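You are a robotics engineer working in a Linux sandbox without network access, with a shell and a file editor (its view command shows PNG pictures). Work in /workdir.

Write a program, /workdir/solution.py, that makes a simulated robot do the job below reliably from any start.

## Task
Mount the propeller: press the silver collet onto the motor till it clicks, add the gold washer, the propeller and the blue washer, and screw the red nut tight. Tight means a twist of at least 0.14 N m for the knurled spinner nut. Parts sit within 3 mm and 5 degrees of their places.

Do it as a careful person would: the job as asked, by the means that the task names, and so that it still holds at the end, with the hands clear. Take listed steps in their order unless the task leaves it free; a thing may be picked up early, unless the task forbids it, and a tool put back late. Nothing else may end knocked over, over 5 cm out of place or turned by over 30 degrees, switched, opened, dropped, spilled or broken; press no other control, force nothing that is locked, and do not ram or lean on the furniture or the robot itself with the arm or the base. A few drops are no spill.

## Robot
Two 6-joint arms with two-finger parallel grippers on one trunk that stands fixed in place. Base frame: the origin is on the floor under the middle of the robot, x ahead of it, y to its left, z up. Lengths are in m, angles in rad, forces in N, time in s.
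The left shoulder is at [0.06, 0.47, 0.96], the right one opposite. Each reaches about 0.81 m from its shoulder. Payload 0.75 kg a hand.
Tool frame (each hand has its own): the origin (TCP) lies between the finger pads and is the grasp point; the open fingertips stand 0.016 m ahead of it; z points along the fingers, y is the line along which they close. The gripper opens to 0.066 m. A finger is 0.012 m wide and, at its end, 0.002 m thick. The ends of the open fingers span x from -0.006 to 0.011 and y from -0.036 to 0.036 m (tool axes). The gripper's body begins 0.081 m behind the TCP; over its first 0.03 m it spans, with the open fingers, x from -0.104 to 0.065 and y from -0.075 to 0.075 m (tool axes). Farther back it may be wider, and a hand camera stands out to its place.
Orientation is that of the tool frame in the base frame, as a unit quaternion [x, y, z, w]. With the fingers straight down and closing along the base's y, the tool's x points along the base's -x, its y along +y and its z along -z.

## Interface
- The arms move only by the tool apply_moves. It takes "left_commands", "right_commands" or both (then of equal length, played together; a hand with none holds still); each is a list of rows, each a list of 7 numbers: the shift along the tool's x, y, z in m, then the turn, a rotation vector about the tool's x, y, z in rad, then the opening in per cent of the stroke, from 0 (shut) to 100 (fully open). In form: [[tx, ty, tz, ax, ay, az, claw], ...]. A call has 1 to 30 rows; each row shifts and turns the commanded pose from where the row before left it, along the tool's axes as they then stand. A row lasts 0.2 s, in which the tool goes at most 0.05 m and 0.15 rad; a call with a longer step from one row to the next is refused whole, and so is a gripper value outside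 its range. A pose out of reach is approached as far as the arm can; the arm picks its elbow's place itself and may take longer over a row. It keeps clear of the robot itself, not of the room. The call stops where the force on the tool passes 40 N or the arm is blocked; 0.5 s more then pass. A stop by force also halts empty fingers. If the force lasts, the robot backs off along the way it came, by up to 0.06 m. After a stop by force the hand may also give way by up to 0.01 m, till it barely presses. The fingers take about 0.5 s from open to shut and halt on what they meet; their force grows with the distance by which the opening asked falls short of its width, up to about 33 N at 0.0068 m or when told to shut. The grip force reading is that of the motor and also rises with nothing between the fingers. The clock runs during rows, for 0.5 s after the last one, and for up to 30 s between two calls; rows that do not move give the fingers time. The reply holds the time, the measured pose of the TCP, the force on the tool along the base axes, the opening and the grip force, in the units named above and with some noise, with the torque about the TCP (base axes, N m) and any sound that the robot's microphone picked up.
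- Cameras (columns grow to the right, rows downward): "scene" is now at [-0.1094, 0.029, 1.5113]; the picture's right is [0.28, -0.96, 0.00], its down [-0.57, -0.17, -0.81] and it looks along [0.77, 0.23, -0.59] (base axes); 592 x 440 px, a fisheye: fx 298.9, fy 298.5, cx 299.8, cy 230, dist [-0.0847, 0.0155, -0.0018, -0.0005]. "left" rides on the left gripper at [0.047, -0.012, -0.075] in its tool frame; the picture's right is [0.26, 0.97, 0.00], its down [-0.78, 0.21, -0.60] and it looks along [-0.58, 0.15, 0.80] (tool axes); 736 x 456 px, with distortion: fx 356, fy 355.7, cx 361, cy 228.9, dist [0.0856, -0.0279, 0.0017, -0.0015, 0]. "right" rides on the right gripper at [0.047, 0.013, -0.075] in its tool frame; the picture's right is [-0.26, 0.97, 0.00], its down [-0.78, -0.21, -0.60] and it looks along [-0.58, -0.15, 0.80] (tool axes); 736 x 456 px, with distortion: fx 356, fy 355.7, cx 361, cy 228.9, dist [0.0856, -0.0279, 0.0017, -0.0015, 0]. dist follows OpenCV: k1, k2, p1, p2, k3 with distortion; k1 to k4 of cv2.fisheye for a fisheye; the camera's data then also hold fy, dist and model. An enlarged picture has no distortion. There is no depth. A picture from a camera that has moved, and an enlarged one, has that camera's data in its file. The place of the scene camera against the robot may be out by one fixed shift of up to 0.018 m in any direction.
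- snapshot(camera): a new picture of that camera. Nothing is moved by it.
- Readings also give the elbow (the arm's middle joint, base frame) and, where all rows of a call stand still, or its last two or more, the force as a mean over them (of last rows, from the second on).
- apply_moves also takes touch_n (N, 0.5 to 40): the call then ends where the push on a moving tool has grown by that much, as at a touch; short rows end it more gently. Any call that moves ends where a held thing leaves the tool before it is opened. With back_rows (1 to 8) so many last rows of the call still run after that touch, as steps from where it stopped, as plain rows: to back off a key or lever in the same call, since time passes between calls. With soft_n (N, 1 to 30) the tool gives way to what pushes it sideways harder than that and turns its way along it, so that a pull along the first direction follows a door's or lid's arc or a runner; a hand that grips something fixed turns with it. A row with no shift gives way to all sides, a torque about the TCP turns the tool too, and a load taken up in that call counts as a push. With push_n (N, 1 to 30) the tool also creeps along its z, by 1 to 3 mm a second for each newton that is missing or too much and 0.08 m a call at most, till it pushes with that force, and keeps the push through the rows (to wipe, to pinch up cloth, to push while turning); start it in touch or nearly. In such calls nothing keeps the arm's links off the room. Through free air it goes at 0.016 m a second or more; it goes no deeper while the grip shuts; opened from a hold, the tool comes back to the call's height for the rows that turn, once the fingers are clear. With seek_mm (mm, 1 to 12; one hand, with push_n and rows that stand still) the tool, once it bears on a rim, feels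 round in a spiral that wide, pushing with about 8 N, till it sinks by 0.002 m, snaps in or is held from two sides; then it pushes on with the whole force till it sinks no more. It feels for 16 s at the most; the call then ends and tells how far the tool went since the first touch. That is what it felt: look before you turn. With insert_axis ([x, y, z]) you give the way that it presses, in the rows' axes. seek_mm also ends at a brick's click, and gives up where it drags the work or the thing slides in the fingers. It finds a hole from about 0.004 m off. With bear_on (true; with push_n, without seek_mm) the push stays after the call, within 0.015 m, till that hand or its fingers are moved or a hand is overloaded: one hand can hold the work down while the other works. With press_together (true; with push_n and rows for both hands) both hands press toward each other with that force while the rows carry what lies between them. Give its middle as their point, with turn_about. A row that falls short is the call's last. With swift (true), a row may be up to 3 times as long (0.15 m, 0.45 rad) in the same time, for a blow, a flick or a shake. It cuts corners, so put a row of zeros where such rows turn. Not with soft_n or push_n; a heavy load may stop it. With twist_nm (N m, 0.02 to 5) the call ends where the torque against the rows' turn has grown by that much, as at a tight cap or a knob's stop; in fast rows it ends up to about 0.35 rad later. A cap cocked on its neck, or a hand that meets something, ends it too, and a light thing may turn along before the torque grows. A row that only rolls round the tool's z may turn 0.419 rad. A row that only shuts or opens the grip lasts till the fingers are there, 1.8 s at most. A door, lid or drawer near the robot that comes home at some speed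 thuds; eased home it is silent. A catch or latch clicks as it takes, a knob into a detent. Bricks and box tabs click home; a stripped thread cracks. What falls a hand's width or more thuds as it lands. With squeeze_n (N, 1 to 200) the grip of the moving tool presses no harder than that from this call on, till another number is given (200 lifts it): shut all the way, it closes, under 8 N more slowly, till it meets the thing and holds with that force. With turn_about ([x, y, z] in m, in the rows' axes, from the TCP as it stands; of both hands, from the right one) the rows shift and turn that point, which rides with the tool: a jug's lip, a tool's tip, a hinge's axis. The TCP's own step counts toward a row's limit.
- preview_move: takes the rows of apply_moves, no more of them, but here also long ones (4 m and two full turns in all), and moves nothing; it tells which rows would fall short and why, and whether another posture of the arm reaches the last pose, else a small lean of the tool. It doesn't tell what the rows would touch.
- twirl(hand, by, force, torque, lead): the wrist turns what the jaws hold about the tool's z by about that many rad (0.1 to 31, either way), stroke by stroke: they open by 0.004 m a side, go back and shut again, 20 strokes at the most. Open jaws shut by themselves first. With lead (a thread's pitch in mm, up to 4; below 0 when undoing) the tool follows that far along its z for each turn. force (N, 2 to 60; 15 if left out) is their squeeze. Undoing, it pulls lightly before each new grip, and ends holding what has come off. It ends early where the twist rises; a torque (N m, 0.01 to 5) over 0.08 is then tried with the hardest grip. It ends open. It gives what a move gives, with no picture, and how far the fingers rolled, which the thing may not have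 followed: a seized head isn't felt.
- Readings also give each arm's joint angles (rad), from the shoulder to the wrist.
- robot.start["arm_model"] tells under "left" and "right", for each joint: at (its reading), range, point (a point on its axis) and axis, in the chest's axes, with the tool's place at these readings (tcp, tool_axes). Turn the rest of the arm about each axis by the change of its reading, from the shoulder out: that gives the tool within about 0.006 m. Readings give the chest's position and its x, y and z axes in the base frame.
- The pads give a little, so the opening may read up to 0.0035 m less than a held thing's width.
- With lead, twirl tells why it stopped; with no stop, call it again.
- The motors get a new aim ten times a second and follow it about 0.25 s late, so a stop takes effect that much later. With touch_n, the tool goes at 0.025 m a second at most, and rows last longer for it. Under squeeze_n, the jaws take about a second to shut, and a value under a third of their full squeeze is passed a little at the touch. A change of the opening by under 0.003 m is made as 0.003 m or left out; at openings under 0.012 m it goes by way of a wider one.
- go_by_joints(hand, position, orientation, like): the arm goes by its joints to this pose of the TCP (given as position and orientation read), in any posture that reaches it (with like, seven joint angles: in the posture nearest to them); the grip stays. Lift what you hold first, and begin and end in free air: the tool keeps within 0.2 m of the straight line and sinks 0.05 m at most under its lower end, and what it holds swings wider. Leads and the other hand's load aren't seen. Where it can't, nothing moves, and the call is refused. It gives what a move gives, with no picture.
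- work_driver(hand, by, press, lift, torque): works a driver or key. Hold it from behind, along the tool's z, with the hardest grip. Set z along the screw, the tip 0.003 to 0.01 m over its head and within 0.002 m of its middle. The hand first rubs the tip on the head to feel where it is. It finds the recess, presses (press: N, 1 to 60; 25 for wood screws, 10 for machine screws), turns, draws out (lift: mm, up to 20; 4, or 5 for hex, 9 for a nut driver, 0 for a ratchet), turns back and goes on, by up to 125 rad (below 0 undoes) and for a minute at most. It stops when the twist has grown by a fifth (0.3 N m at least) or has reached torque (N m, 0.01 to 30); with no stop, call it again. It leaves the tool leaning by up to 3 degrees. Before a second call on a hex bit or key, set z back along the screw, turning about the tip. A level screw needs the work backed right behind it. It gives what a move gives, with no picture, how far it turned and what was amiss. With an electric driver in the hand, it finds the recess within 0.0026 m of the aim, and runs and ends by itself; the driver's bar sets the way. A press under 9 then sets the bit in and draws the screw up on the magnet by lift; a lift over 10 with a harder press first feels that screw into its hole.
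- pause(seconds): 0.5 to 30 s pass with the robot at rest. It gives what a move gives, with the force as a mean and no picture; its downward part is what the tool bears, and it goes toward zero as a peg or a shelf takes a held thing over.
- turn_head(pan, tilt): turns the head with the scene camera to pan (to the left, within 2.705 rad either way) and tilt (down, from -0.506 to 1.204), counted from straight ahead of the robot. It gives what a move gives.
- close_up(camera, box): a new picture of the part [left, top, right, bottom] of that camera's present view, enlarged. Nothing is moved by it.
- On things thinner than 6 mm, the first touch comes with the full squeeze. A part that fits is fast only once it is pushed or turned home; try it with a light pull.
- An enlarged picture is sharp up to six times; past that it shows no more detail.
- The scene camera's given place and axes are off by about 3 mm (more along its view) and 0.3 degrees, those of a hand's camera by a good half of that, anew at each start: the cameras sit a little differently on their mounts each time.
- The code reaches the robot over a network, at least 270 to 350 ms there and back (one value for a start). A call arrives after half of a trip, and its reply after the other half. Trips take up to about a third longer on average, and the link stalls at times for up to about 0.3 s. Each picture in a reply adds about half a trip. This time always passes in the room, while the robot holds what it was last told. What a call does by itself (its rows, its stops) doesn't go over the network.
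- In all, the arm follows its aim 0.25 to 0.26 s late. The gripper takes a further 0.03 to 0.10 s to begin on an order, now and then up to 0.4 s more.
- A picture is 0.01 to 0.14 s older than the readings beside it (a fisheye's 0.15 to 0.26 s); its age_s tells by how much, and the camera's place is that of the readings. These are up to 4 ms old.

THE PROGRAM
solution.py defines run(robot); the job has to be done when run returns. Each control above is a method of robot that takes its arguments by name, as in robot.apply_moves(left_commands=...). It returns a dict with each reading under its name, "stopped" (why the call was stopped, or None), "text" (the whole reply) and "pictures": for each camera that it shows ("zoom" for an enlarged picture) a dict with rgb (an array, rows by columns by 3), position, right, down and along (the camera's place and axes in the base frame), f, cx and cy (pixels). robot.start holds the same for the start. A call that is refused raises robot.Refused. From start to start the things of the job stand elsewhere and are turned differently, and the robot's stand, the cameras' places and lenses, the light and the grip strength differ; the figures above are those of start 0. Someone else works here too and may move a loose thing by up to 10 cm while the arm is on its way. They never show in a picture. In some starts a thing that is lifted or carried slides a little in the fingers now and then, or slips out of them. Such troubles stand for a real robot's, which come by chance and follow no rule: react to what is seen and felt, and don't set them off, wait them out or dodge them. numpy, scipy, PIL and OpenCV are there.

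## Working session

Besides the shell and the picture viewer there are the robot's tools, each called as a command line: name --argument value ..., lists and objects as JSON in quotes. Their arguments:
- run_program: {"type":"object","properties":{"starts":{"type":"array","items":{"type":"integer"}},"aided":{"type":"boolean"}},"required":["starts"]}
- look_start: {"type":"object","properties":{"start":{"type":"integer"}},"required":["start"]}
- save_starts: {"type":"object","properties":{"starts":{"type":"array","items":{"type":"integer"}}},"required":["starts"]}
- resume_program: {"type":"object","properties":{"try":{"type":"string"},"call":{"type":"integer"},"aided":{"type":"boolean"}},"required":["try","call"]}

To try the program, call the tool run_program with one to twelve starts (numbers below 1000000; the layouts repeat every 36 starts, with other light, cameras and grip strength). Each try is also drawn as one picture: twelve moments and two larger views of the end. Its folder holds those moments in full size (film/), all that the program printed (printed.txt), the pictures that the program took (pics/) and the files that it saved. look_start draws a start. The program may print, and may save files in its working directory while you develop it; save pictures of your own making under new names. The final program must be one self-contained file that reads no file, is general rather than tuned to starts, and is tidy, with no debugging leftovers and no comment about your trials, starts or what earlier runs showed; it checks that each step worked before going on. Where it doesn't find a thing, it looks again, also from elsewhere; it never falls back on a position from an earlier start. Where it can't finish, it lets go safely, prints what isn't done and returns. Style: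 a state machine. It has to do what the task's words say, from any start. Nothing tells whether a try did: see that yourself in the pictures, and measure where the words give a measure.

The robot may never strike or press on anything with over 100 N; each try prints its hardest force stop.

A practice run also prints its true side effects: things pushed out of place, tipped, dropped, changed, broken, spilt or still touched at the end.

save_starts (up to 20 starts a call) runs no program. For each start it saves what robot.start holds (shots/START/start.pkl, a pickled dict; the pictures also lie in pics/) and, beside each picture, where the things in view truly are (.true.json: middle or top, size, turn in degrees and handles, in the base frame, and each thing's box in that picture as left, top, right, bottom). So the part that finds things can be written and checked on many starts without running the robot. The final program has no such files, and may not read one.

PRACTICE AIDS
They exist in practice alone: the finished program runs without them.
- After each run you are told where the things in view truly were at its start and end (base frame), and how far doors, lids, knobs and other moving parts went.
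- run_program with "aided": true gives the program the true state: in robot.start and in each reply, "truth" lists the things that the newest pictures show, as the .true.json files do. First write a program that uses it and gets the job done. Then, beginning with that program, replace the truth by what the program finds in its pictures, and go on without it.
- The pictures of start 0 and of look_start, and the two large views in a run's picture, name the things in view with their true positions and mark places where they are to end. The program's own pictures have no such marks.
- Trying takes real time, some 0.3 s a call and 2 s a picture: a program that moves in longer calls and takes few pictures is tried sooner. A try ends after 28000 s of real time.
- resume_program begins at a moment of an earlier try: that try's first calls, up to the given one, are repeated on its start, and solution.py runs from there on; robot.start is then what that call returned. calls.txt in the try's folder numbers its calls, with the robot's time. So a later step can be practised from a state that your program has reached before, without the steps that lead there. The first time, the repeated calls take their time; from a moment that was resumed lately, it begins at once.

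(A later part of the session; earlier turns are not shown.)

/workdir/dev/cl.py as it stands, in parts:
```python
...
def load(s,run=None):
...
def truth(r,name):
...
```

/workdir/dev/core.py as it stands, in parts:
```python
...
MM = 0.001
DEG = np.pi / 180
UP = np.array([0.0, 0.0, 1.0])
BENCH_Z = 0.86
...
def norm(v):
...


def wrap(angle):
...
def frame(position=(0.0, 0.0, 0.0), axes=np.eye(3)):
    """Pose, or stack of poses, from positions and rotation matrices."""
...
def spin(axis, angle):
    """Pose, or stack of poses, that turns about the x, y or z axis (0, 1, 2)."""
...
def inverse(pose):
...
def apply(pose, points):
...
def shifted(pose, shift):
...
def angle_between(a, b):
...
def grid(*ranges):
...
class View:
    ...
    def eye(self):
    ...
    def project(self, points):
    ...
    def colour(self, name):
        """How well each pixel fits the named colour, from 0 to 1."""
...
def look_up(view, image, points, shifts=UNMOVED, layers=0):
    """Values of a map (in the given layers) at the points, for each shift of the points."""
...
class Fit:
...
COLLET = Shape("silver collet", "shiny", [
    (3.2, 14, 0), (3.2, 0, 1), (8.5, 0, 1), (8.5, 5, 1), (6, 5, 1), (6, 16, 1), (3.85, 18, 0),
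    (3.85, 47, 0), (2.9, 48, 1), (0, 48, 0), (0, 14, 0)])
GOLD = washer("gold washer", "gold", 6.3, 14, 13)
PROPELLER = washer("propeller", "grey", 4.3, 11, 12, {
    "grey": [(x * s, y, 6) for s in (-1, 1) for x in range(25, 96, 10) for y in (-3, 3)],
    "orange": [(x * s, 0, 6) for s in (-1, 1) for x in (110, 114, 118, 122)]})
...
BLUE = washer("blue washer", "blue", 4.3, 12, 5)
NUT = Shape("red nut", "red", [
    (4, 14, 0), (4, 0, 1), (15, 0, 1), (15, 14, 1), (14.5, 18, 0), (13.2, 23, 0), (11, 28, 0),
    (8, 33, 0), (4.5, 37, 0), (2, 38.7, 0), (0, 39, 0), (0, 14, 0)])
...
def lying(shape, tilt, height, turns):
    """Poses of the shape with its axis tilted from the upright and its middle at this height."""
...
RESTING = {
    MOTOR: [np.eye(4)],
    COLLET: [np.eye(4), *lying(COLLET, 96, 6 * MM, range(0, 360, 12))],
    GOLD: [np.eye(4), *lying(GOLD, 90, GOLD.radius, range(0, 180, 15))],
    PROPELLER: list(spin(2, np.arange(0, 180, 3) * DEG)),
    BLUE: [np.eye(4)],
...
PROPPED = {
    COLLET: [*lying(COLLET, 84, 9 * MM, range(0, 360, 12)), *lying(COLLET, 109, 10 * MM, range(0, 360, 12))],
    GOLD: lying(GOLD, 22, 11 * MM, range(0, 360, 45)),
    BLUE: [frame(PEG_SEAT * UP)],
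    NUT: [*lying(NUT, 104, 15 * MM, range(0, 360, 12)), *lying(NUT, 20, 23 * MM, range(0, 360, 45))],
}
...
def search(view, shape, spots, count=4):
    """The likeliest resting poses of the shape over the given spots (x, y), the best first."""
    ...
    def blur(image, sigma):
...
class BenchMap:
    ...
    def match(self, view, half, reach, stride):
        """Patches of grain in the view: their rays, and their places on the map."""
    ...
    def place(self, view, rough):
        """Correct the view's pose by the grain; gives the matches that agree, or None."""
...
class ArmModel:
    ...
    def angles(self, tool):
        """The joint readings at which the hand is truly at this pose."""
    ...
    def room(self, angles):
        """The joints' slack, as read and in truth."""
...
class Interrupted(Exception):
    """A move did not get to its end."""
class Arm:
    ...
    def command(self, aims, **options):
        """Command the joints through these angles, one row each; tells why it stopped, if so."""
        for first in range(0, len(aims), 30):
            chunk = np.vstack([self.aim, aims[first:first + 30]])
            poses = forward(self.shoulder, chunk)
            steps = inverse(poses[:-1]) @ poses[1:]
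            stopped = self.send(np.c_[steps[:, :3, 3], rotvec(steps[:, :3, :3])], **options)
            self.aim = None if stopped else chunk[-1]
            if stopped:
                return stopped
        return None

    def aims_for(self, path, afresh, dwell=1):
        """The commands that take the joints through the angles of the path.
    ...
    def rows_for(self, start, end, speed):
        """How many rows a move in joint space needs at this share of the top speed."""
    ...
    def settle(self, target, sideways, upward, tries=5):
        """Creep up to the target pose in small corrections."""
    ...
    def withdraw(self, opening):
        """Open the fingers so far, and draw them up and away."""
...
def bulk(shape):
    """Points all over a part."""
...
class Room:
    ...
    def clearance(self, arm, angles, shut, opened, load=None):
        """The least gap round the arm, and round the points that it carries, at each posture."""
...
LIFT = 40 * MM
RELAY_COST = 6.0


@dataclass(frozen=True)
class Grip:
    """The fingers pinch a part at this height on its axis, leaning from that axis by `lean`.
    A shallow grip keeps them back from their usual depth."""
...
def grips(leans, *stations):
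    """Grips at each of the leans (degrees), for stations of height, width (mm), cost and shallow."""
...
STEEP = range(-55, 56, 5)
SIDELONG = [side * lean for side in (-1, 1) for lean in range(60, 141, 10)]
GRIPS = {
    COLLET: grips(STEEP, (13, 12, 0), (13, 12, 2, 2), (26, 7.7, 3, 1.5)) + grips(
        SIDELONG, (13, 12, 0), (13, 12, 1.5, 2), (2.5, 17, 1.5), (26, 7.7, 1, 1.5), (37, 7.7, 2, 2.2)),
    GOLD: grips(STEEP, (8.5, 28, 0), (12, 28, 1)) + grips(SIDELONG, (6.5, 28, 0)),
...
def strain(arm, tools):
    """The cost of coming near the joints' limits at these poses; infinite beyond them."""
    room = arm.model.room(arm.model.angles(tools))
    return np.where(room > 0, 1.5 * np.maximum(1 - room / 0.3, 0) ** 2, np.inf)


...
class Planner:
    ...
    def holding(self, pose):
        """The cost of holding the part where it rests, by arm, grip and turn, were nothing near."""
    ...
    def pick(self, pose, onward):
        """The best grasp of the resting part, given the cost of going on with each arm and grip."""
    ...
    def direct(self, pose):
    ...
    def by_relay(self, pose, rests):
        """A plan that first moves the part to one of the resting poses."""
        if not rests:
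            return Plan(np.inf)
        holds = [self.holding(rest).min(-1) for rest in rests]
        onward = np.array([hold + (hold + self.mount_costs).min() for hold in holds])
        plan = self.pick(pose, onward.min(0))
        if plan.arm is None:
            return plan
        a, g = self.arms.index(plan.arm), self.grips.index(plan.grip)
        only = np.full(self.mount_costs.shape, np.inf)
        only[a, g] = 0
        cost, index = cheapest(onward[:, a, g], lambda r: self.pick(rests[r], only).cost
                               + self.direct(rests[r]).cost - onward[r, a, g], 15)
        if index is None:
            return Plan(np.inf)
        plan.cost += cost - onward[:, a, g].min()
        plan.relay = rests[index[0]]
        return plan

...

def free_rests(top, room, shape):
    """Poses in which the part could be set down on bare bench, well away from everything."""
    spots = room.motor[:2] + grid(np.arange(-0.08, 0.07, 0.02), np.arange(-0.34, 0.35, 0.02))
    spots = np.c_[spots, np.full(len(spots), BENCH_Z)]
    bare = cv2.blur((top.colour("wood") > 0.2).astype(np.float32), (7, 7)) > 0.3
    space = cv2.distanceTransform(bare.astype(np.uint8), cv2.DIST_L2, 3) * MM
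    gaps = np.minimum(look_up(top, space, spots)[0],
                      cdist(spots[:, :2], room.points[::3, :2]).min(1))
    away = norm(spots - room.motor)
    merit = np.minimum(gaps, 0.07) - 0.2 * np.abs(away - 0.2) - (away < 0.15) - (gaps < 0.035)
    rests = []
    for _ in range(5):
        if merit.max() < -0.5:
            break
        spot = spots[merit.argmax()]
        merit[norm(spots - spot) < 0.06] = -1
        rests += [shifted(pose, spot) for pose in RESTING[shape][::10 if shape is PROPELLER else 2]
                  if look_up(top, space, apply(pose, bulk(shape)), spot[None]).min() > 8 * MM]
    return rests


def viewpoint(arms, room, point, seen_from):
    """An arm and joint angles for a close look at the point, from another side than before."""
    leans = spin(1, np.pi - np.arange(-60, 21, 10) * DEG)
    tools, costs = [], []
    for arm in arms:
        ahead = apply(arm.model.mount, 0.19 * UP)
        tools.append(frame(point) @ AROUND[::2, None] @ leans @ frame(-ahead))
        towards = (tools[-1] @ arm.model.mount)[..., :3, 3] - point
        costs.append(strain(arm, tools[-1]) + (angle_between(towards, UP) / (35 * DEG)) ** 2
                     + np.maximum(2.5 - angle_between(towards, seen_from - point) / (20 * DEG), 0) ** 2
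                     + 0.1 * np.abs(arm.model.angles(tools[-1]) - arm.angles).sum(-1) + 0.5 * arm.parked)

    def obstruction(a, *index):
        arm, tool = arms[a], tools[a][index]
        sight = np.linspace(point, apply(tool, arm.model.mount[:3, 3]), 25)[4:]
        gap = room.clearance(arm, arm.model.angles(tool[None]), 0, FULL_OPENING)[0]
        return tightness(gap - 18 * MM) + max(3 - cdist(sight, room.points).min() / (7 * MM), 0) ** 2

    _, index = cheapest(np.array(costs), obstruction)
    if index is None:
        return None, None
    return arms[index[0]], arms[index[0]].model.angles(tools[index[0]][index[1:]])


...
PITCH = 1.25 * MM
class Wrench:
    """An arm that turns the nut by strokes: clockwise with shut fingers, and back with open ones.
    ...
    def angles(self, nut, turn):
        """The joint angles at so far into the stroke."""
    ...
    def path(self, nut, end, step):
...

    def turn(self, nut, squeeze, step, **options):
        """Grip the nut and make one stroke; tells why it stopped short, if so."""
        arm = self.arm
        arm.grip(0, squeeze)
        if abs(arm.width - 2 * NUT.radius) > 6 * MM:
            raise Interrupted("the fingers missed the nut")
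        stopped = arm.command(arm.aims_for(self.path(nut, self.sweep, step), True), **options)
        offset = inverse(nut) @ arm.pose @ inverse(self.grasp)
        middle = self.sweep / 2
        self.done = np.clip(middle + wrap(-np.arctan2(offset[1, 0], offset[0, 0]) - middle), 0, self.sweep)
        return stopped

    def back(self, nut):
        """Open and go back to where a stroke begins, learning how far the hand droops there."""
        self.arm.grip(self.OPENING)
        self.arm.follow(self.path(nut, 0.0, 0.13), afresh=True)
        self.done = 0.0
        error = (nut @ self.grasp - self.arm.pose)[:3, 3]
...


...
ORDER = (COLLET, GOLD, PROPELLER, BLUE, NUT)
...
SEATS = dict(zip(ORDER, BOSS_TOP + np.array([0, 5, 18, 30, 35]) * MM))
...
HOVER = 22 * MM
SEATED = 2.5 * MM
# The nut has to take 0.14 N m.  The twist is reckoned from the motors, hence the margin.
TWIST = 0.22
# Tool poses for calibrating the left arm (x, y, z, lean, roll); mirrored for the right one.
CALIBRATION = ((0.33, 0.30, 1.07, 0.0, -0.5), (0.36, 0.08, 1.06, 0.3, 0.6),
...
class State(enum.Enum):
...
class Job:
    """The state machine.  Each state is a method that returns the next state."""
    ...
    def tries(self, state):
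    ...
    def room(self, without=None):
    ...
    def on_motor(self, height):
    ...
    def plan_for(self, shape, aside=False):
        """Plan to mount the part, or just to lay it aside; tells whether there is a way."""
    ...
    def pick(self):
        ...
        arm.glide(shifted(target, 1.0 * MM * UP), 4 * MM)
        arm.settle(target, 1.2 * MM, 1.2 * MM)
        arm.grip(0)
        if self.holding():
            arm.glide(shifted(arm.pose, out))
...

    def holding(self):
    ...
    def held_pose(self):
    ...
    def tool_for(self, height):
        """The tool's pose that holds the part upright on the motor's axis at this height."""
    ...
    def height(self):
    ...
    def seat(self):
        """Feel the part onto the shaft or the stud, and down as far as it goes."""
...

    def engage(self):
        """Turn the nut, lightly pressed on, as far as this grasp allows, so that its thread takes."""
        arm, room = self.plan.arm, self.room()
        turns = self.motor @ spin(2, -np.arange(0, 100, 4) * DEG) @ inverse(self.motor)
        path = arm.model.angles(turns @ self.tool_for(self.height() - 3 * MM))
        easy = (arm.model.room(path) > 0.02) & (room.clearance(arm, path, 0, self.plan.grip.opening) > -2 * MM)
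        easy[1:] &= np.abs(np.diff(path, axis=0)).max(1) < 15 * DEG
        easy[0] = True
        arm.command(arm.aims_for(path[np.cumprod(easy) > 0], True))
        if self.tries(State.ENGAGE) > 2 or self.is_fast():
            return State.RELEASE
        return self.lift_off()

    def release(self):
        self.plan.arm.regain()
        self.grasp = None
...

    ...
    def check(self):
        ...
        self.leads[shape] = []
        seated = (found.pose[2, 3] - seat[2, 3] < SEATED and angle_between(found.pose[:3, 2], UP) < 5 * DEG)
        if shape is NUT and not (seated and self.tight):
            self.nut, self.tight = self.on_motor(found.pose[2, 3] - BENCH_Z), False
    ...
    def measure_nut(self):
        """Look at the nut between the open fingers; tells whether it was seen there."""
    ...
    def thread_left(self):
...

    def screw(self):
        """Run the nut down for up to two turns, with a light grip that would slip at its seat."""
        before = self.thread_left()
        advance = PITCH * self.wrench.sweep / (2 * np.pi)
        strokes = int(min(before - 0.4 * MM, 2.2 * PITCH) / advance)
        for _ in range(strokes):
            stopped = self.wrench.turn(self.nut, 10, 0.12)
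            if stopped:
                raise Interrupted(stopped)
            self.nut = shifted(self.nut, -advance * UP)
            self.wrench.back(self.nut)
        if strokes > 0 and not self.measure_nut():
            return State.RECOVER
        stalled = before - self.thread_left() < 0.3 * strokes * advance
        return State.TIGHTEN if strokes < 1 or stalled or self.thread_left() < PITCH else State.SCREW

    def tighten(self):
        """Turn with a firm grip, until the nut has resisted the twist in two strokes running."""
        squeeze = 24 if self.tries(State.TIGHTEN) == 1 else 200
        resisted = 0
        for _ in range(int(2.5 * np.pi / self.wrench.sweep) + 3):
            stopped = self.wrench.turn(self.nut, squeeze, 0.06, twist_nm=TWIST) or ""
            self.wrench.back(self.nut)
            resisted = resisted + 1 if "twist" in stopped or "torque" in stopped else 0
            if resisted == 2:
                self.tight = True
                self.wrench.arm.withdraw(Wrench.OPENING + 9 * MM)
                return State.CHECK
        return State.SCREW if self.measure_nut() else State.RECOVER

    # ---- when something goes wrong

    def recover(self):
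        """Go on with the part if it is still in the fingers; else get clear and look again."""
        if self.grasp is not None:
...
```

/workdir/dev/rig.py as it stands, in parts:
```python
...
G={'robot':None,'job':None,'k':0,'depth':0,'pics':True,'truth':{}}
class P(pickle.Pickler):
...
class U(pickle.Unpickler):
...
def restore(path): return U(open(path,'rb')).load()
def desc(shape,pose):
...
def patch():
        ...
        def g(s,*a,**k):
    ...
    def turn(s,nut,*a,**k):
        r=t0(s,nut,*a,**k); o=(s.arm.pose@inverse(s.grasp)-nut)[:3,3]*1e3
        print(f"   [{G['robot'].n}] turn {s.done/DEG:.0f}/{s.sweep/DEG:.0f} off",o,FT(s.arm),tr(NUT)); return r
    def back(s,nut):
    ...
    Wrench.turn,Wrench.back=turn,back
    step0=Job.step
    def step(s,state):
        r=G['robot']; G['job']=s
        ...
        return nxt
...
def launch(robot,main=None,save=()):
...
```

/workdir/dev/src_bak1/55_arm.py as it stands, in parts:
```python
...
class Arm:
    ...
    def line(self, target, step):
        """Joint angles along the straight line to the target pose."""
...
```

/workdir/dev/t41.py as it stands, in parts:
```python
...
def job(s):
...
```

```bash
cd /workdir; cat runs/019_start152/printed.txt | head -20; sed -n '309,313p;345,348p' runs/019_start152/calls.txt | cut -c1-200; cat > dev/t51.py <<'E'
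import sys; sys.path.insert(0,'dev')
import numpy as np,cl
np.set_printoptions(precision=1,suppress=True,linewidth=200)
for s,cs,nm in ((152,[309,310,311,312,345,346,347,348,381,382,383],'nut'),(145,[63,64,65,66,67,96,97,98,99,133,134,135],'collet')):
    C=cl.load(s)
    for c in cs:
        n,k,r=C[c]; side=k.get('hand') or ('left' if 'left_commands' in k else 'right'); t=cl.truth(r,nm)
        print(s,c,n,len(k.get(side+'_commands',[])),np.array(r[side+'_position'])*1e3,'w',r[side+'_gripper_width'],r.get('heard',''),t and (np.array(t['centre'])*1e3,t.get('tilt')),list(r.get('pictures') or []),r['clock'])
print(C[98][2]['text'][:900])
E
python3 dev/t51.py
```

```text
309 814.2 s apply_moves
310 816.0 s apply_moves
311 818.5 s apply_moves
312 820.2 s apply_moves
313 821.2 s go_by_joints
345 921.0 s apply_moves
346 922.3 s apply_moves
347 925.6 s apply_moves
348 926.8 s apply_moves
152 309 apply_moves 2 [278.5 182.4 887. ] w 0.042  (array([274., 183., 874.]), 104) [] 814.2
152 310 apply_moves 1 [278.6 183.1 889.1] w 0.0286  (array([275., 183., 875.]), 104) [] 816.0
152 311 apply_moves 9 [277.1 181.7 916.1] w 0.0  (array([278., 184., 874.]), 104) [] 818.5
152 312 apply_moves 1 [276.9 181.8 916.2] w 0.012  (array([278., 184., 874.]), 104) [] 820.2
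152 345 apply_moves 6 [281.6 184.8 887.9] w 0.042  (array([278., 184., 874.]), 104) [] 921.0
152 346 apply_moves 1 [281.5 184.6 887.6] w 0.0282  (array([278., 184., 873.]), 104) [] 922.3
152 347 apply_moves 9 [281.7 183.7 922.5] w 0.0  (array([296., 182., 874.]), 104) [] 925.6
152 348 apply_moves 1 [281.7 183.7 922.4] w 0.012  (array([295., 182., 874.]), 104) [] 926.8
152 381 apply_moves 2 [297.3 186.6 886.9] w 0.042  (array([295., 183., 874.]), 104) [] 996.2
152 382 apply_moves 1 [297.5 186.4 887. ] w 0.0289  (array([294., 184., 874.]), 104) [] 997.5
152 383 apply_moves 9 [296.8 187.4 926. ] w 0.0289  (array([293., 185., 913.]), 104) [] 1000.4
145 63 apply_moves 2 [ 476.6 -125.5  876.7] w 0.0244  (array([ 491., -128.,  866.]), 96) [] 196.7
145 64 apply_moves 1 [ 476.8 -125.5  876.9] w 0.0135  (array([ 492., -127.,  867.]), 95) [] 198.0
145 65 apply_moves 9 [ 476.4 -124.9  915.1] w 0.0135  (array([ 491., -127.,  905.]), 96) [] 200.7
145 66 apply_moves 30 [ 456.5 -153.8  915. ] w 0.0  (array([ 479., -160.,  866.]), 96) [] 206.7
145 67 apply_moves 1 [ 456.5 -153.8  915.1] w 0.0  (array([ 479., -160.,  866.]), 96) [] 207.8
145 96 apply_moves 2 [ 485.8 -157.7  879.2] w 0.0239  (array([ 479., -160.,  866.]), 96) [] 271.5
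145 97 apply_moves 1 [ 485.3 -157.3  879.3] w 0.0146  (array([ 479., -160.,  866.]), 96) [] 272.8
145 98 apply_moves 9 [ 484.  -157.7  916.9] w 0.0  (array([ 498., -157.,  866.]), 96) [] 276.1
145 99 apply_moves 1 [ 484.  -157.8  916.9] w 0.012  (array([ 498., -157.,  866.]), 96) [] 277.3
145 133 apply_moves 2 [ 503.2 -162.4  876.7] w 0.0242  (array([ 498., -157.,  866.]), 96) [] 371.6
145 134 apply_moves 1 [ 503.1 -163.9  875.9] w 0.0109  (array([ 499., -158.,  866.]), 96) [] 372.9
145 135 apply_moves 9 [ 501.1 -162.7  913.7] w 0.0107  (array([ 497., -158.,  904.]), 96) [] 375.5
clock: 276.1
left_position: [0.2479, 0.5777, 1.1189]
left_orientation: [-0.001, 1.0, -0.003, -0.001]
left_ft_force: [-0.1, 0.3, 0.8]
left_wrist_torque: [0.02, 0.0, 0.0]
left_gripper_width: 0.066
left_finger_force: 0.1
left_joint angles: [-0.524, -0.447, 0.0, 1.808, 0.003, 1.785, -0.522]
left_elbow: [-0.0059, 0.4321, 1.2558]
right_position: [0.484, -0.1577, 0.9169]
right_orientation: [-0.433, 0.828, 0.195, 0.298]
right_ft_force: [-0.6, -0.4, -0.2]
right_wrist_torque: [0.02, -0.08, -0.04]
right_gripper_width: 0.0
right_finger_force: 19.4
right_joint angles: [0.501, 0.333, 0.0, 1.792, 0.808, 0.51, -1.08]
right_elbow: [0.195, -0.3961, 1.2241]
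right joints allow a turn about the tool's z of: [4.014, -1.92]
chest position: [-0.0002, -0.0001, 0.9602]
chest axes: [[1.0, 0.0, 0.0], [0.0, 1.0, 0.0], [0.0, 0.0, 1.0]]
head pan, tilt: [0.099, 0.85]
stopped in row 9 (right hand): the held thing left t
```

```bash
cd /workdir/dev; cat ../src/40_bench.py | sed -n 1,50p; cat > t52.py <<'E'
from t41 import *
ims=[]
for s in (1,8,12,31):
    j,V=job(s); top=j.eyes.map.top; im=top.rgb.copy()
    for x in np.arange(0.1,0.8,0.1):
        p=top.project(np.array([[x,-0.5,BENCH_Z],[x,0.6,BENCH_Z]])).astype(int); cv2.line(im,tuple(p[0].tolist()),tuple(p[1].tolist()),(255,255,0) if abs(x-0.4)<.01 else (255,255,255),1)
    for r in free_rests(top,j.room(NUT),NUT): cv2.circle(im,tuple(top.project(r[:3,3]).astype(int).tolist()),4,(0,255,0),-1)
    print(s,j.motor[:3,3],im.shape); ims.append(cv2.resize(im,None,fx=0.5,fy=0.5,interpolation=cv2.INTER_AREA))
im=np.hstack(ims) if ims[0].shape[0]>ims[0].shape[1] else np.vstack([np.hstack(ims[:2]),np.hstack(ims[2:])])
cv2.imwrite('/tmp/a.png',im[...,::-1])
E
python3 t52.py
```

```text
# ---------------------------------------------------------------- the map of the bench

def on_bench(pose, rays):
    """Where rays, given in a camera's axes, meet the bench top (x, y)."""
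    rays = rays @ pose[:3, :3].T
    return pose[:2, 3] + rays[:, :2] * ((BENCH_Z - pose[2, 3]) / rays[:, 2:])


def rays_to(pose, spots):
    return apply(inverse(pose), np.c_[spots, np.full(len(spots), BENCH_Z)])


def grain(top):
    """The fine pattern of the bare wood in a view from above, and where the wood is bare."""
    bare = cv2.erode((top.colour("wood") > 0.5).astype(np.float32), np.ones((7, 7)))

    def blur(image, sigma):
        return (cv2.GaussianBlur(image * bare, (0, 0), sigma)
                / (cv2.GaussianBlur(bare, (0, 0), sigma) + 1e-4))

    light = np.log(top.rgb.sum(2, dtype=np.float32) + 3)
    detail = blur(light, 0.9) - blur(light, 4)
    return np.clip(detail / (np.sqrt(blur(detail ** 2, 5)) + 0.003), -2, 2) * bare, bare


class BenchMap:
    """The head camera's enlarged pictures, joined into one view from above."""

    CORNER = np.array([0.15, -0.55])
    SIZE = (700, 1200)

    def __init__(self, tiles):
        self.tiles = tiles
        self.camera = tiles[0].pose
        self.grain = np.zeros(self.SIZE, np.float32)
        bare, count = np.zeros_like(self.grain), np.zeros_like(self.grain)
        colours = np.zeros(self.SIZE + (3,), np.float32)
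        for tile in tiles:
            self.top = tile.from_above(self.CORNER, self.SIZE, MM)
            pattern, weight = grain(self.top)
            self.grain += pattern
            bare += weight
            colours += self.top.rgb * self.top.valid[..., None]
            count += self.top.valid
        self.grain /= np.maximum(bare, 1)
        self.bare = bare > 0
        self.top.rgb = (colours / np.maximum(count, 1)[..., None]).astype(np.uint8)
        self.top.valid, self.top.maps = count > 0, {}
1 [0.5 0.1 0.9] (700, 1200, 3)
8 [0.4 0.  0.9] (700, 1200, 3)
12 [0.5 0.1 0.9] (700, 1200, 3)
31 [0.4 0.1 0.9] (700, 1200, 3)
```

View /tmp/a.png

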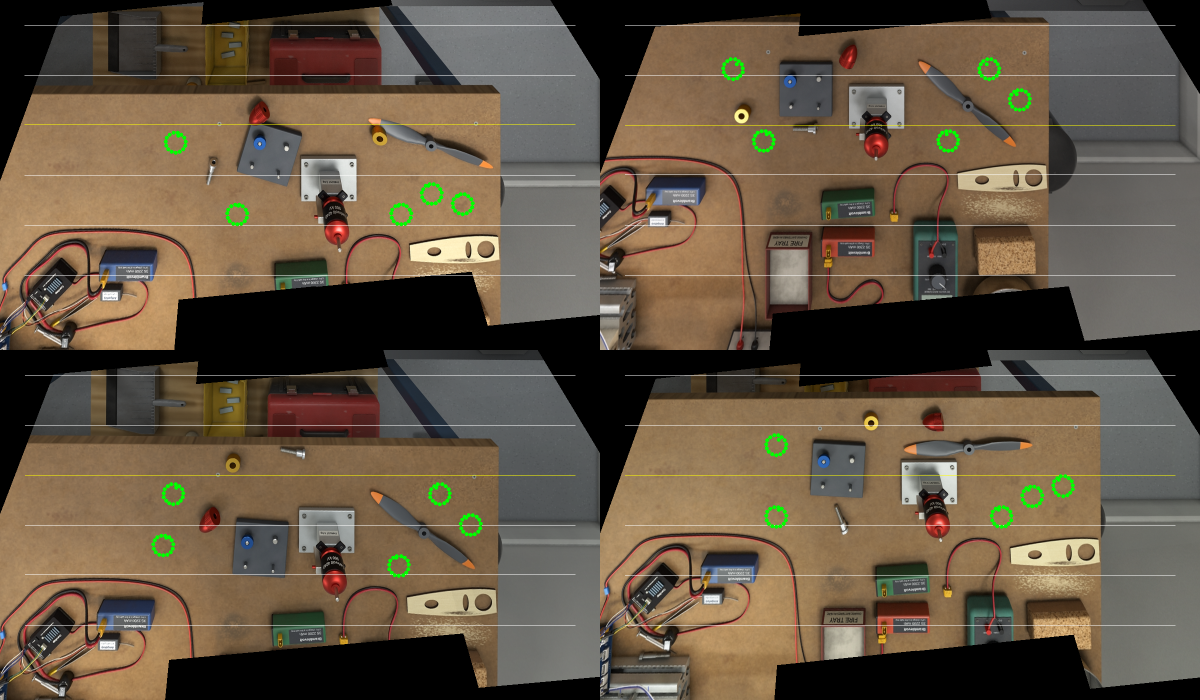

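```bash
cd /workdir/dev; cat > t53.py <<'E'
from rig import *
j=restore('/workdir/runs/019_start145/ck_349_CHOOSE.pkl')
print(j.plan_for(NUT)); P=j.planner; pose=j.loose[NUT]
print(desc(NUT,pose))
h=P.holding(pose).min(-1)
for a in (0,1): print(a,[(round(g.lean/DEG),round(c,1),round(m,1)) for g,c,m in zip(P.grips,h[a],P.mount_costs[a]) if np.isfinite(c)])
for a in (0,1): print('mount',a,[(round(g.lean/DEG),round(m,1)) for g,m in zip(P.grips[:23],P.mount_costs[a]) if np.isfinite(m)])
rests=free_rests(j.eyes.map.top,P.room,NUT)
print(len(rests),sorted({(round(apply(r,NUT.middle)[0],2),round(apply(r,NUT.middle)[1],2)) for r in rests}))
holds=[P.holding(r).min(-1) for r in rests]
onward=np.array([hold + (hold + P.mount_costs).min() for hold in holds])
print(np.sort(onward.min((1,2))).round(1))
print(P.pick(pose,onward.min(0)))
E
python3 t53.py | cut -c1-900
```

```text
False
502.6 -151.9 13.7 tilt 105.0@-177
0 []
1 [(-55, np.float64(0.0), np.float64(inf)), (-50, np.float64(0.0), np.float64(inf)), (-45, np.float64(14.6), np.float64(inf)), (-55, np.float64(1.0), np.float64(inf)), (-50, np.float64(1.0), np.float64(inf)), (-45, np.float64(17.0), np.float64(inf)), (-60, np.float64(0.0), np.float64(inf)), (-70, np.float64(0.0), np.float64(inf)), (-80, np.float64(0.0), np.float64(inf)), (-90, np.float64(0.0), np.float64(inf)), (-100, np.float64(0.0), np.float64(inf)), (-110, np.float64(0.2), np.float64(inf)), (-120, np.float64(1.0), np.float64(inf)), (60, np.float64(0.0), np.float64(inf)), (70, np.float64(0.0), np.float64(inf)), (80, np.float64(0.0), np.float64(inf)), (90, np.float64(0.0), np.float64(inf)), (100, np.float64(0.0), np.float64(inf)), (110, np.float64(0.1), np.float64(inf)), (120, np.float64(1.2), np.float64(inf))]
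mount 0 [(-55, np.float64(0.8)), (-50, np.float64(0.6)), (-45, np.float64(0.5)), (-40, np.float64(0.5)), (-35, np.float64(0.6)), (-30, np.float64(0.6)), (-25, np.float64(0.7)), (-20, np.float64(0.9)), (-15, np.float64(1.6)), (15, np.float64(1.2)), (20, np.float64(0.8)), (25, np.float64(1.6)), (30, np.float64(1.6)), (35, np.float64(1.6)), (40, np.float64(1.5)), (45, np.float64(1.6)), (50, np.float64(1.7)), (55, np.float64(1.8))]
mount 1 []
80 [(np.float64(0.42), np.float64(0.29)), (np.float64(0.44), np.float64(0.35)), (np.float64(0.5), np.float64(0.31)), (np.float64(0.56), np.float64(-0.07)), (np.float64(0.56), np.float64(0.33))]
[0.5 0.5 0.5 0.5 0.5 0.5 0.5 0.5 0.5 0.5 0.5 0.5 0.5 0.5 0.5 0.5 0.5 0.5 0.5 0.5 0.5 0.5 0.5 0.5 0.5 0.5 0.5 0.6 0.6 0.6 0.6 0.6 0.6 0.6 0.6 0.6 0.7 0.7 0.7 0.7 0.8 0.8 0.8 0.8 0.9 0.9 0.9 1.  1.1
 1.3 1.3 1.4 1.4 1.5 1.5 1.6 1.7 2.  2.1 2.1 2.2 2.6 2.6 inf inf inf inf inf inf inf inf inf inf inf inf inf inf inf inf inf]
Plan(cost=np.float64(1.8713152735390488), arm=<core.Arm object at 0x7fee0c668a50>, grip=Grip(height=0.008, lean=1.5707963267948966, width=0.03, cost=0, shallow=0.0), grasp=array([[ 0.,  0.,  1., -0.],
       [ 0.,  1.,  0.,  0.],
       [-1.,  0.,  0.,  0.],
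       [ 0.,  0.,  0.,  1.]]), origin=array([[ 0.3,  0.1, -1. ,  0.5],
       [ 0. , -1. , -0.1, -0.2],
       [-1. ,  0. , -0.3,  0.9],
       [ 0. ,  0. ,  0. ,  1. ]]), relay=None)
```

```bash
cd /workdir; python3 - <<'E'
import re
def sub(f,a,b,n=1):
    s=open(f).read(); assert s.count(a)>=1,(f,a); open(f,'w').write(s.replace(a,b) if n==0 else s.replace(a,b,n))
A='src/55_arm.py'; P='src/70_plan.py'; W='src/75_wrench.py'; J='src/80_job.py'
sub(A,'''        """Command the joints through these angles, one row each; tells why it stopped, if so."""
''','''        """Command the joints through these angles; tells why it stopped, if so."""
        aims = np.vstack([np.linspace(start, end, self.rows_for(start, end, 1.0) + 1)[1:]
                          for start, end in zip([self.aim, *aims], aims)])
''')
sub(P,'''    return np.where(room > 0, 1.5 * np.maximum(1 - room / 0.3, 0) ** 2, np.inf)''',
'''    return np.where(room > -0.05, 1.5 * np.maximum(1 - room / 0.3, 0) ** 2 + 12 * (room < 0), np.inf)''')
sub(P,'''    COLLET: grips(STEEP, (13, 12, 0), (13, 12, 2, 2), (26, 7.7, 3, 1.5)) + grips(
        SIDELONG, (13, 12, 0), (13, 12, 1.5, 2), (2.5, 17, 1.5), (26, 7.7, 1, 1.5), (37, 7.7, 2, 2.2)),''',
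'''    COLLET: grips(STEEP, (14, 12, 0), (14, 12, 2, 2), (26, 7.7, 3, 1.5)) + grips(
        SIDELONG, (14, 12, 0), (14, 12, 1.5, 2), (2.5, 17, 1.5), (26, 7.7, 1, 1.5), (37, 7.7, 2, 2.2)),''')
sub(P,'''+ self.direct(rests[r]).cost - onward[r, a, g], 15)''','''+ self.direct(rests[r]).cost - onward[r, a, g], 40)''')
s=open(P).read()
a=s.index('def free_rests'); b=s.index('def viewpoint')
s=s[:a]+'''def free_rests(top, room, shape):
    """Poses in which the part could be set down on bare bench, well away from everything."""
    spots = room.motor[:2] + grid(np.arange(-0.11, 0.06, 0.02), np.arange(-0.34, 0.35, 0.02))
    spots = np.c_[spots, np.full(len(spots), BENCH_Z)]
    bare = cv2.blur((top.colour("wood") > 0.2).astype(np.float32), (7, 7)) > 0.3
    space = cv2.distanceTransform(bare.astype(np.uint8), cv2.DIST_L2, 3) * MM
    gaps = np.minimum(look_up(top, space, spots)[0], cdist(spots[:, :2], room.points[::3, :2]).min(1))
    merit = np.minimum(gaps, 0.06) - 0.15 * norm(spots[:, :2] - BETWEEN_ARMS)
    merit[(norm(spots - room.motor) < 0.11) | (gaps < 0.03)] = -np.inf
    rests = []
    for _ in range(8):
        if merit.max() == -np.inf:
            break
        spot = spots[merit.argmax()]
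        merit[norm(spots - spot) < 0.065] = -np.inf
        rests += [shifted(pose, spot) for pose in LAID[shape]
                  if look_up(top, space, apply(pose, bulk(shape)), spot[None]).min() > 8 * MM]
    return rests


'''+s[b:]
s=s.replace('''RELAY_COST = 6.0
''','''RELAY_COST = 6.0
BETWEEN_ARMS = np.array([0.36, 0.0])
# The poses in which a part is set down.
LAID = {COLLET: RESTING[COLLET][::2], GOLD: RESTING[GOLD][::2], PROPELLER: RESTING[PROPELLER][::10],
        BLUE: RESTING[BLUE], NUT: [np.eye(4), *lying(NUT, 104, 14 * MM, range(0, 360, 24))]}
''')
open(P,'w').write(s)

s=open(W).read()
a=s.index('    def turn(self'); b=s.index('    def back(self')
s=s[:a]+'''    def turn(self, nut, squeeze, end, step, **options):
        """Grip the nut and make one stroke; tells why it stopped short, if so."""
        arm = self.arm
        arm.grip(0, squeeze)
        if abs(arm.width - 2 * NUT.radius) > 6 * MM:
            raise Interrupted("the fingers missed the nut")
        stopped = arm.command(arm.aims_for(self.path(nut, end, step), True), **options)
        offset = inverse(nut) @ arm.pose @ inverse(self.grasp)
        self.done = np.clip(end / 2 + wrap(-np.arctan2(offset[1, 0], offset[0, 0]) - end / 2), 0, end)
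        return stopped

'''+s[b:]
open(W,'w').write(s)

sub(J,'TWIST = 0.22\n','TWIST = 0.16\n')
sub(J,'''        arm.settle(target, 1.2 * MM, 1.2 * MM)
        arm.grip(0)
''','''        arm.settle(target, 1.2 * MM, 1.6 * MM)
        arm.grip(0)
        if arm.width > self.plan.grip.width + 0.8 * MM:
            # The fingers have caught the wider step below their place.
            arm.grip(self.plan.grip.opening)
            arm.settle(shifted(target, 2.5 * MM * found.pose[:3, 2]), 1.0 * MM, 1.6 * MM)
            arm.grip(0)
''')
s=open(J).read()
a=s.index('    def engage(self'); b=s.index('    def release(self')
s=s[:a]+'''    def engage(self):
        """Turn the nut, lightly pressed on, as far as this grasp allows, so that its thread takes."""
        arm, grip = self.plan.arm, self.plan.grip
        axis = frame(self.held_pose()[:3, 3])
        turns = axis @ spin(2, -np.arange(0, 100, 4) * DEG) @ inverse(axis)
        upright = shifted(self.tool_for(self.height() - 3 * MM), (axis - self.motor)[:3, 3] * (1, 1, 0))
        path = arm.model.angles(turns @ upright)
        easy = arm.model.room(path) > min(arm.model.room(path[0]), 0.02)
        easy &= self.room().clearance(arm, path, grip.width, grip.opening) > 0
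        easy[1:] &= np.abs(np.diff(path, axis=0)).max(1) < 15 * DEG
        easy[0] = True
        arm.command(arm.aims_for(path[np.cumprod(easy) > 0], True))
        return State.RELEASE

'''+s[b:]
a=s.index('    def screw(self'); b=s.index('    # ---- when something goes wrong')
s=s[:a]+'''    def screw(self):
        """Run the nut down for up to three turns, with a light grip that slips once it is seated."""
        wrench, before = self.wrench, self.thread_left()
        advance = PITCH * wrench.sweep / (2 * np.pi)
        strokes = int(np.ceil(np.clip(before - 0.4 * MM, 0.7 * PITCH, 2.6 * PITCH) / advance))
        for _ in range(strokes):
            stopped = wrench.turn(self.nut, 10, wrench.sweep, 0.12)
            if stopped:
                raise Interrupted(stopped)
            self.nut = shifted(self.nut, -advance * UP)
            wrench.back(self.nut)
        if not self.measure_nut():
            return State.RECOVER
        left = self.thread_left()
        stalled = before - left < strokes * advance - 0.4 * MM
        return State.TIGHTEN if left < (4.0 if stalled else 0.5) * MM else State.SCREW

    def tighten(self):
        """Turn with the full grip until the nut has withstood the twist in two strokes running.

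        The strokes are short, since the fingers would roll off a nut that no longer turns.
        """
        wrench, withstood = self.wrench, 0
        for _ in range(7):
            stopped = wrench.turn(self.nut, 200, 32 * DEG, 0.04, twist_nm=TWIST) or ""
            withstood = withstood + 1 if "torque" in stopped else 0
            if withstood == 2:
                self.tight = True
                wrench.arm.withdraw(Wrench.OPENING + 9 * MM)
                return State.CHECK
            wrench.back(self.nut)
        return State.SCREW if self.measure_nut() else State.RECOVER

'''+s[b:]
s=s.replace('''        seated = (found.pose[2, 3] - seat[2, 3] < SEATED and angle_between(found.pose[:3, 2], UP) < 5 * DEG)
''','''        seated = (found.pose[2, 3] - seat[2, 3] < (3.5 if shape is NUT else 2.5) * MM
                  and angle_between(found.pose[:3, 2], UP) < 5 * DEG)
''').replace('SEATED = 2.5 * MM\n','')
open(J,'w').write(s)
E
python3 build.py; cd dev; cat > t54.py <<'E'
from t41 import *
import core
def one(s):
    j0,V=job(s); rng=np.random.default_rng(s); out=[]; t=time.time(); loose=dict(j0.loose)
    top=j0.eyes.map.top
    for k,sh in enumerate(ORDER):
        for rep in range(N[k]):
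            j=j0; j.loose={x:loose[x] for x in ORDER[k+1:]}; j.mounted={x:j.on_motor(SEATS[x]) for x in ORDER[:k]}
            room=j.room(sh)
            for _ in range(300):
                d=rng.normal(size=2); d*=rng.uniform(0.03,0.1)/norm(d); c=np.r_[apply(loose[sh],sh.middle)[:2]+d,BENCH_Z]
                opts=RESTING[sh][1:] if sh is COLLET else [np.eye(4)] if sh in(GOLD,BLUE) and rng.random()<.7 else RESTING[sh]+(PROPPED[NUT][:30] if sh is NUT else [])
                pose=shifted(opts[rng.integers(len(opts))],c); pts=apply(pose,bulk(sh))
                low=room.points[room.points[:,2]<BENCH_Z+0.1]
                if cdist(pts[:,:2],low[:,:2]).min()>6*MM and -0.16<c[0]-j.motor[0,3]<0.08: break
            else: continue
            j.loose[sh]=pose; t1=time.time(); j.plan_for(sh); p=j.plan
            tag=f"{sh.name.split()[0][:2]}{p.cost:.0f}{'R' if p.relay is not None else ''}"
            if p.cost>12: tag+=f"<{desc(sh,pose)} motor {(j.motor[:2,3]*1e3).round()} {time.time()-t1:.0f}s>"
            out.append(tag)
    print(s,' '.join(out),f'{time.time()-t:.0f}s',flush=True)
N=[3,1,2,1,3]
if __name__=='__main__': Pool(2).map(one,[int(x) for x in sys.argv[1:]] or range(36),1)
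E
time python3 t54.py
```

```text
1 si5R si2 si2 go0 pr0 pr0 bl3 re1 re5 re1R 7s
0 si2 si4R si2R go0 pr0 pr0 bl10R re1 re2 re1 10s
2 si1 si2R si6 go0 pr0 pr0 bl3 re0 re0R re0 9s
3 si3 si2R si1 go2 pr0 pr0 bl3 re4 re1R re4 7s
5 si5 si6 si2 go0 pr0 pr0 bl3 re0 re1 re1 1s
4 si1 si2R si1 go0 pr0 pr0 bl3 re0R re0 re2 9s
6 si1 si1 si1 go0 pr0 pr0 bl3 re1R re1 re1R 5s
7 si2R si6R si6 go0 pr0 pr0 bl3 re0 re1R re1 14s
8 si2R si2R si2R go0 pr0 pr0 bl3 re1 re0R re1 16s
10 si3R si5R si2R go0 pr0 pr0 bl2 re0 re1R re0R 17s
9 si6R si2R si5R go0 pr0 pr0 bl3 re0 re0 re16<298.4 17.3 15.0 tilt 104.0@60 motor [400.   6.] 3s> 19s
11 si3 si1 si1 go0 pr0 pr0 bl3 re1 re3R re0R 6s
13 si3 si2 si2 go0 pr0 pr0 bl3 re1 re1R re0 3s
12 si1 si3R si2R go0 pr0 pr0 bl8R re5 re1R re1R 15s
14 si1 si2 si1 go0 pr2 pr2 bl3 re0R re2 reinf<524.6 -146.3 15.0 tilt 90.0@-144 motor [ 451. -148.] 2s> 5s
16 si1 si1 si2 go0 pr0 pr1 bl3 re4 re0 re1 1s
15 si2 si2 si1 go0 pr0 pr0 bl2 reinf<474.5 305.1 15.0 tilt 104.0@-156 motor [405. 309.] 2s> re0R re17<473.7 321.8 15.0 tilt 104.0@96 motor [405. 309.] 2s> 7s
18 si1 si1 si1 go0 pr0 pr0 bl3 re0 re0 re0 1s
17 si1 si1 si2R go1 pr0 pr0 bl3 re4 re1 re1 6s
20 si2 si1 si1 go0 pr0 pr0 bl3 re0R re0 re0 4s
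19 si2R si2 si1 go0 pr0 pr0 bl3 re2 re1 re0R 8s
21 si3 si2 si1 go0 pr0 pr0 bl3 re1 re0 re0R 3s
22 si3 si3 si3 go0 pr0 pr0 bl3 re0R re1 re0R 5s
24 si4 si1 si2 go0 pr0 pr0 bl3 re0R re0 re3 3s
23 si2R si2 si2R go0 pr0 pr0 bl3 re0R re4 re0R 14s
25 si5R si2R si1 go0 pr0 pr0 bl3 re0R re0 re0R 13s
26 si2 si2R si2 go1 pr0 pr0 bl3 re1 re1 re1 8s
28 si3 si2 si2 go0 pr0 pr0 bl3 re0 re0 reinf<477.5 -18.9 15.0 tilt 90.0@24 motor [405.   9.] 2s> 4s
27 si2 si3R si3R go0 pr0 pr0 bl7R re2 re1R re1R 14s
29 si2R si2 si2R go0 pr0 pr0 bl3 re1R re0 re2 15s
30 si6R si2R si1 go0 pr0 pr0 bl3 re0 re0R re0R 15s
31 si2 si3R si3 go0 pr4 pr0 bl3 re0R re0R re15R<322.6 100.4 15.0 tilt 90.0@-24 motor [410. 107.] 2s> 11s
32 si1 si5R si2 go0 pr0 pr0 bl3 re1R re2 re1 8s
33 si1 si2R si2 go0 pr0 pr0 bl3 re1 re0 re0 5s
34 si4 si2R si2R go0 pr0 pr0 bl3 re1 re0 re0 10s
35 si2R si4 si2 go0 pr0 pr0 bl2 re0 re2R re0 8s
real	3m28.925s
user	6m37.575s
sys	0m10.219s
```

```bash
cd /workdir; python3 - <<'E'
s=open('dev/rig.py').read()
s=s.replace("""turn {s.done/DEG:.0f}/{s.sweep/DEG:.0f} off""","""turn {s.done/DEG:.0f}/{a[1]/DEG:.0f} {k.get('twist_nm','')} off""")
s=s.replace("""    step0=Job.step
""","""    screw0=Job.screw
    def screw(s):
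        if G.get('probe') and s.tries(State.SCREW)==2 and s.thread_left()>4*MM:
            for tw in (0.07,0.1,0.13):
                print('   PROBE',tw,s.wrench.turn(s.nut,200,32*DEG,0.04,twist_nm=tw)); s.wrench.back(s.nut)
        return screw0(s)
    Job.screw=screw
    step0=Job.step
""")
open('dev/rig.py','w').write(s)
E
cat > solution.py <<'E'
import sys; sys.path.insert(0,'/workdir/dev')
import rig
def run(robot):
    rig.G['probe']=True
    rig.launch(robot, save=('CHOOSE','SEAT','REACH','TIGHTEN'))
E
cat > dev/summ.py <<'E'
import sys,re,glob,collections
run=sys.argv[1]
for f in sorted(glob.glob(f'/workdir/runs/{run}_start*/out.txt'),key=lambda f:int(re.search(r'start(\d+)',f)[1])):
    s=int(re.search(r'start(\d+)',f)[1]); L=open(f).read().split('\n'); seq=[]
    AB=dict(CALIBRATE='Cal',SURVEY='',INSPECT='',SWEEP='Sw',CHOOSE='',PICK='P',SET_DOWN='Down',ALIGN='A',SEAT='S',PRESS='Pr',ENGAGE='E',RELEASE='',CHECK='c',REACH='Re',SCREW='s',TIGHTEN='T',RECOVER='REC',GIVE_UP='GIVEUP')
    for l in L:
        m=re.match(r'== (\w+) .*call (\d+)',l)
        if m and AB.get(m[1],m[1]): seq.append(AB.get(m[1],m[1])+(m[2] if m[1] in('RECOVER','SWEEP','SET_DOWN') else ''))
        if 'is mounted' in l: seq.append('|')
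        if 'interrupted' in l: seq.append('<'+re.sub(r'.*(: |\) )','',re.sub(r'; the comm.*| \(the read.*','',l))[:36]+'>')
        if 'Traceback' in l: seq.append('TRACEBACK')
        if l.startswith('END'): seq.append('END %.0f'%float(l.split()[2]))
    print(s,f'L{s%36}',' '.join(seq))
E
df -h /workdir | tail -1; du -sh runs
```

```text
/dev/vda        252G  7.3G   74G   9% /
5.3G	runs
```

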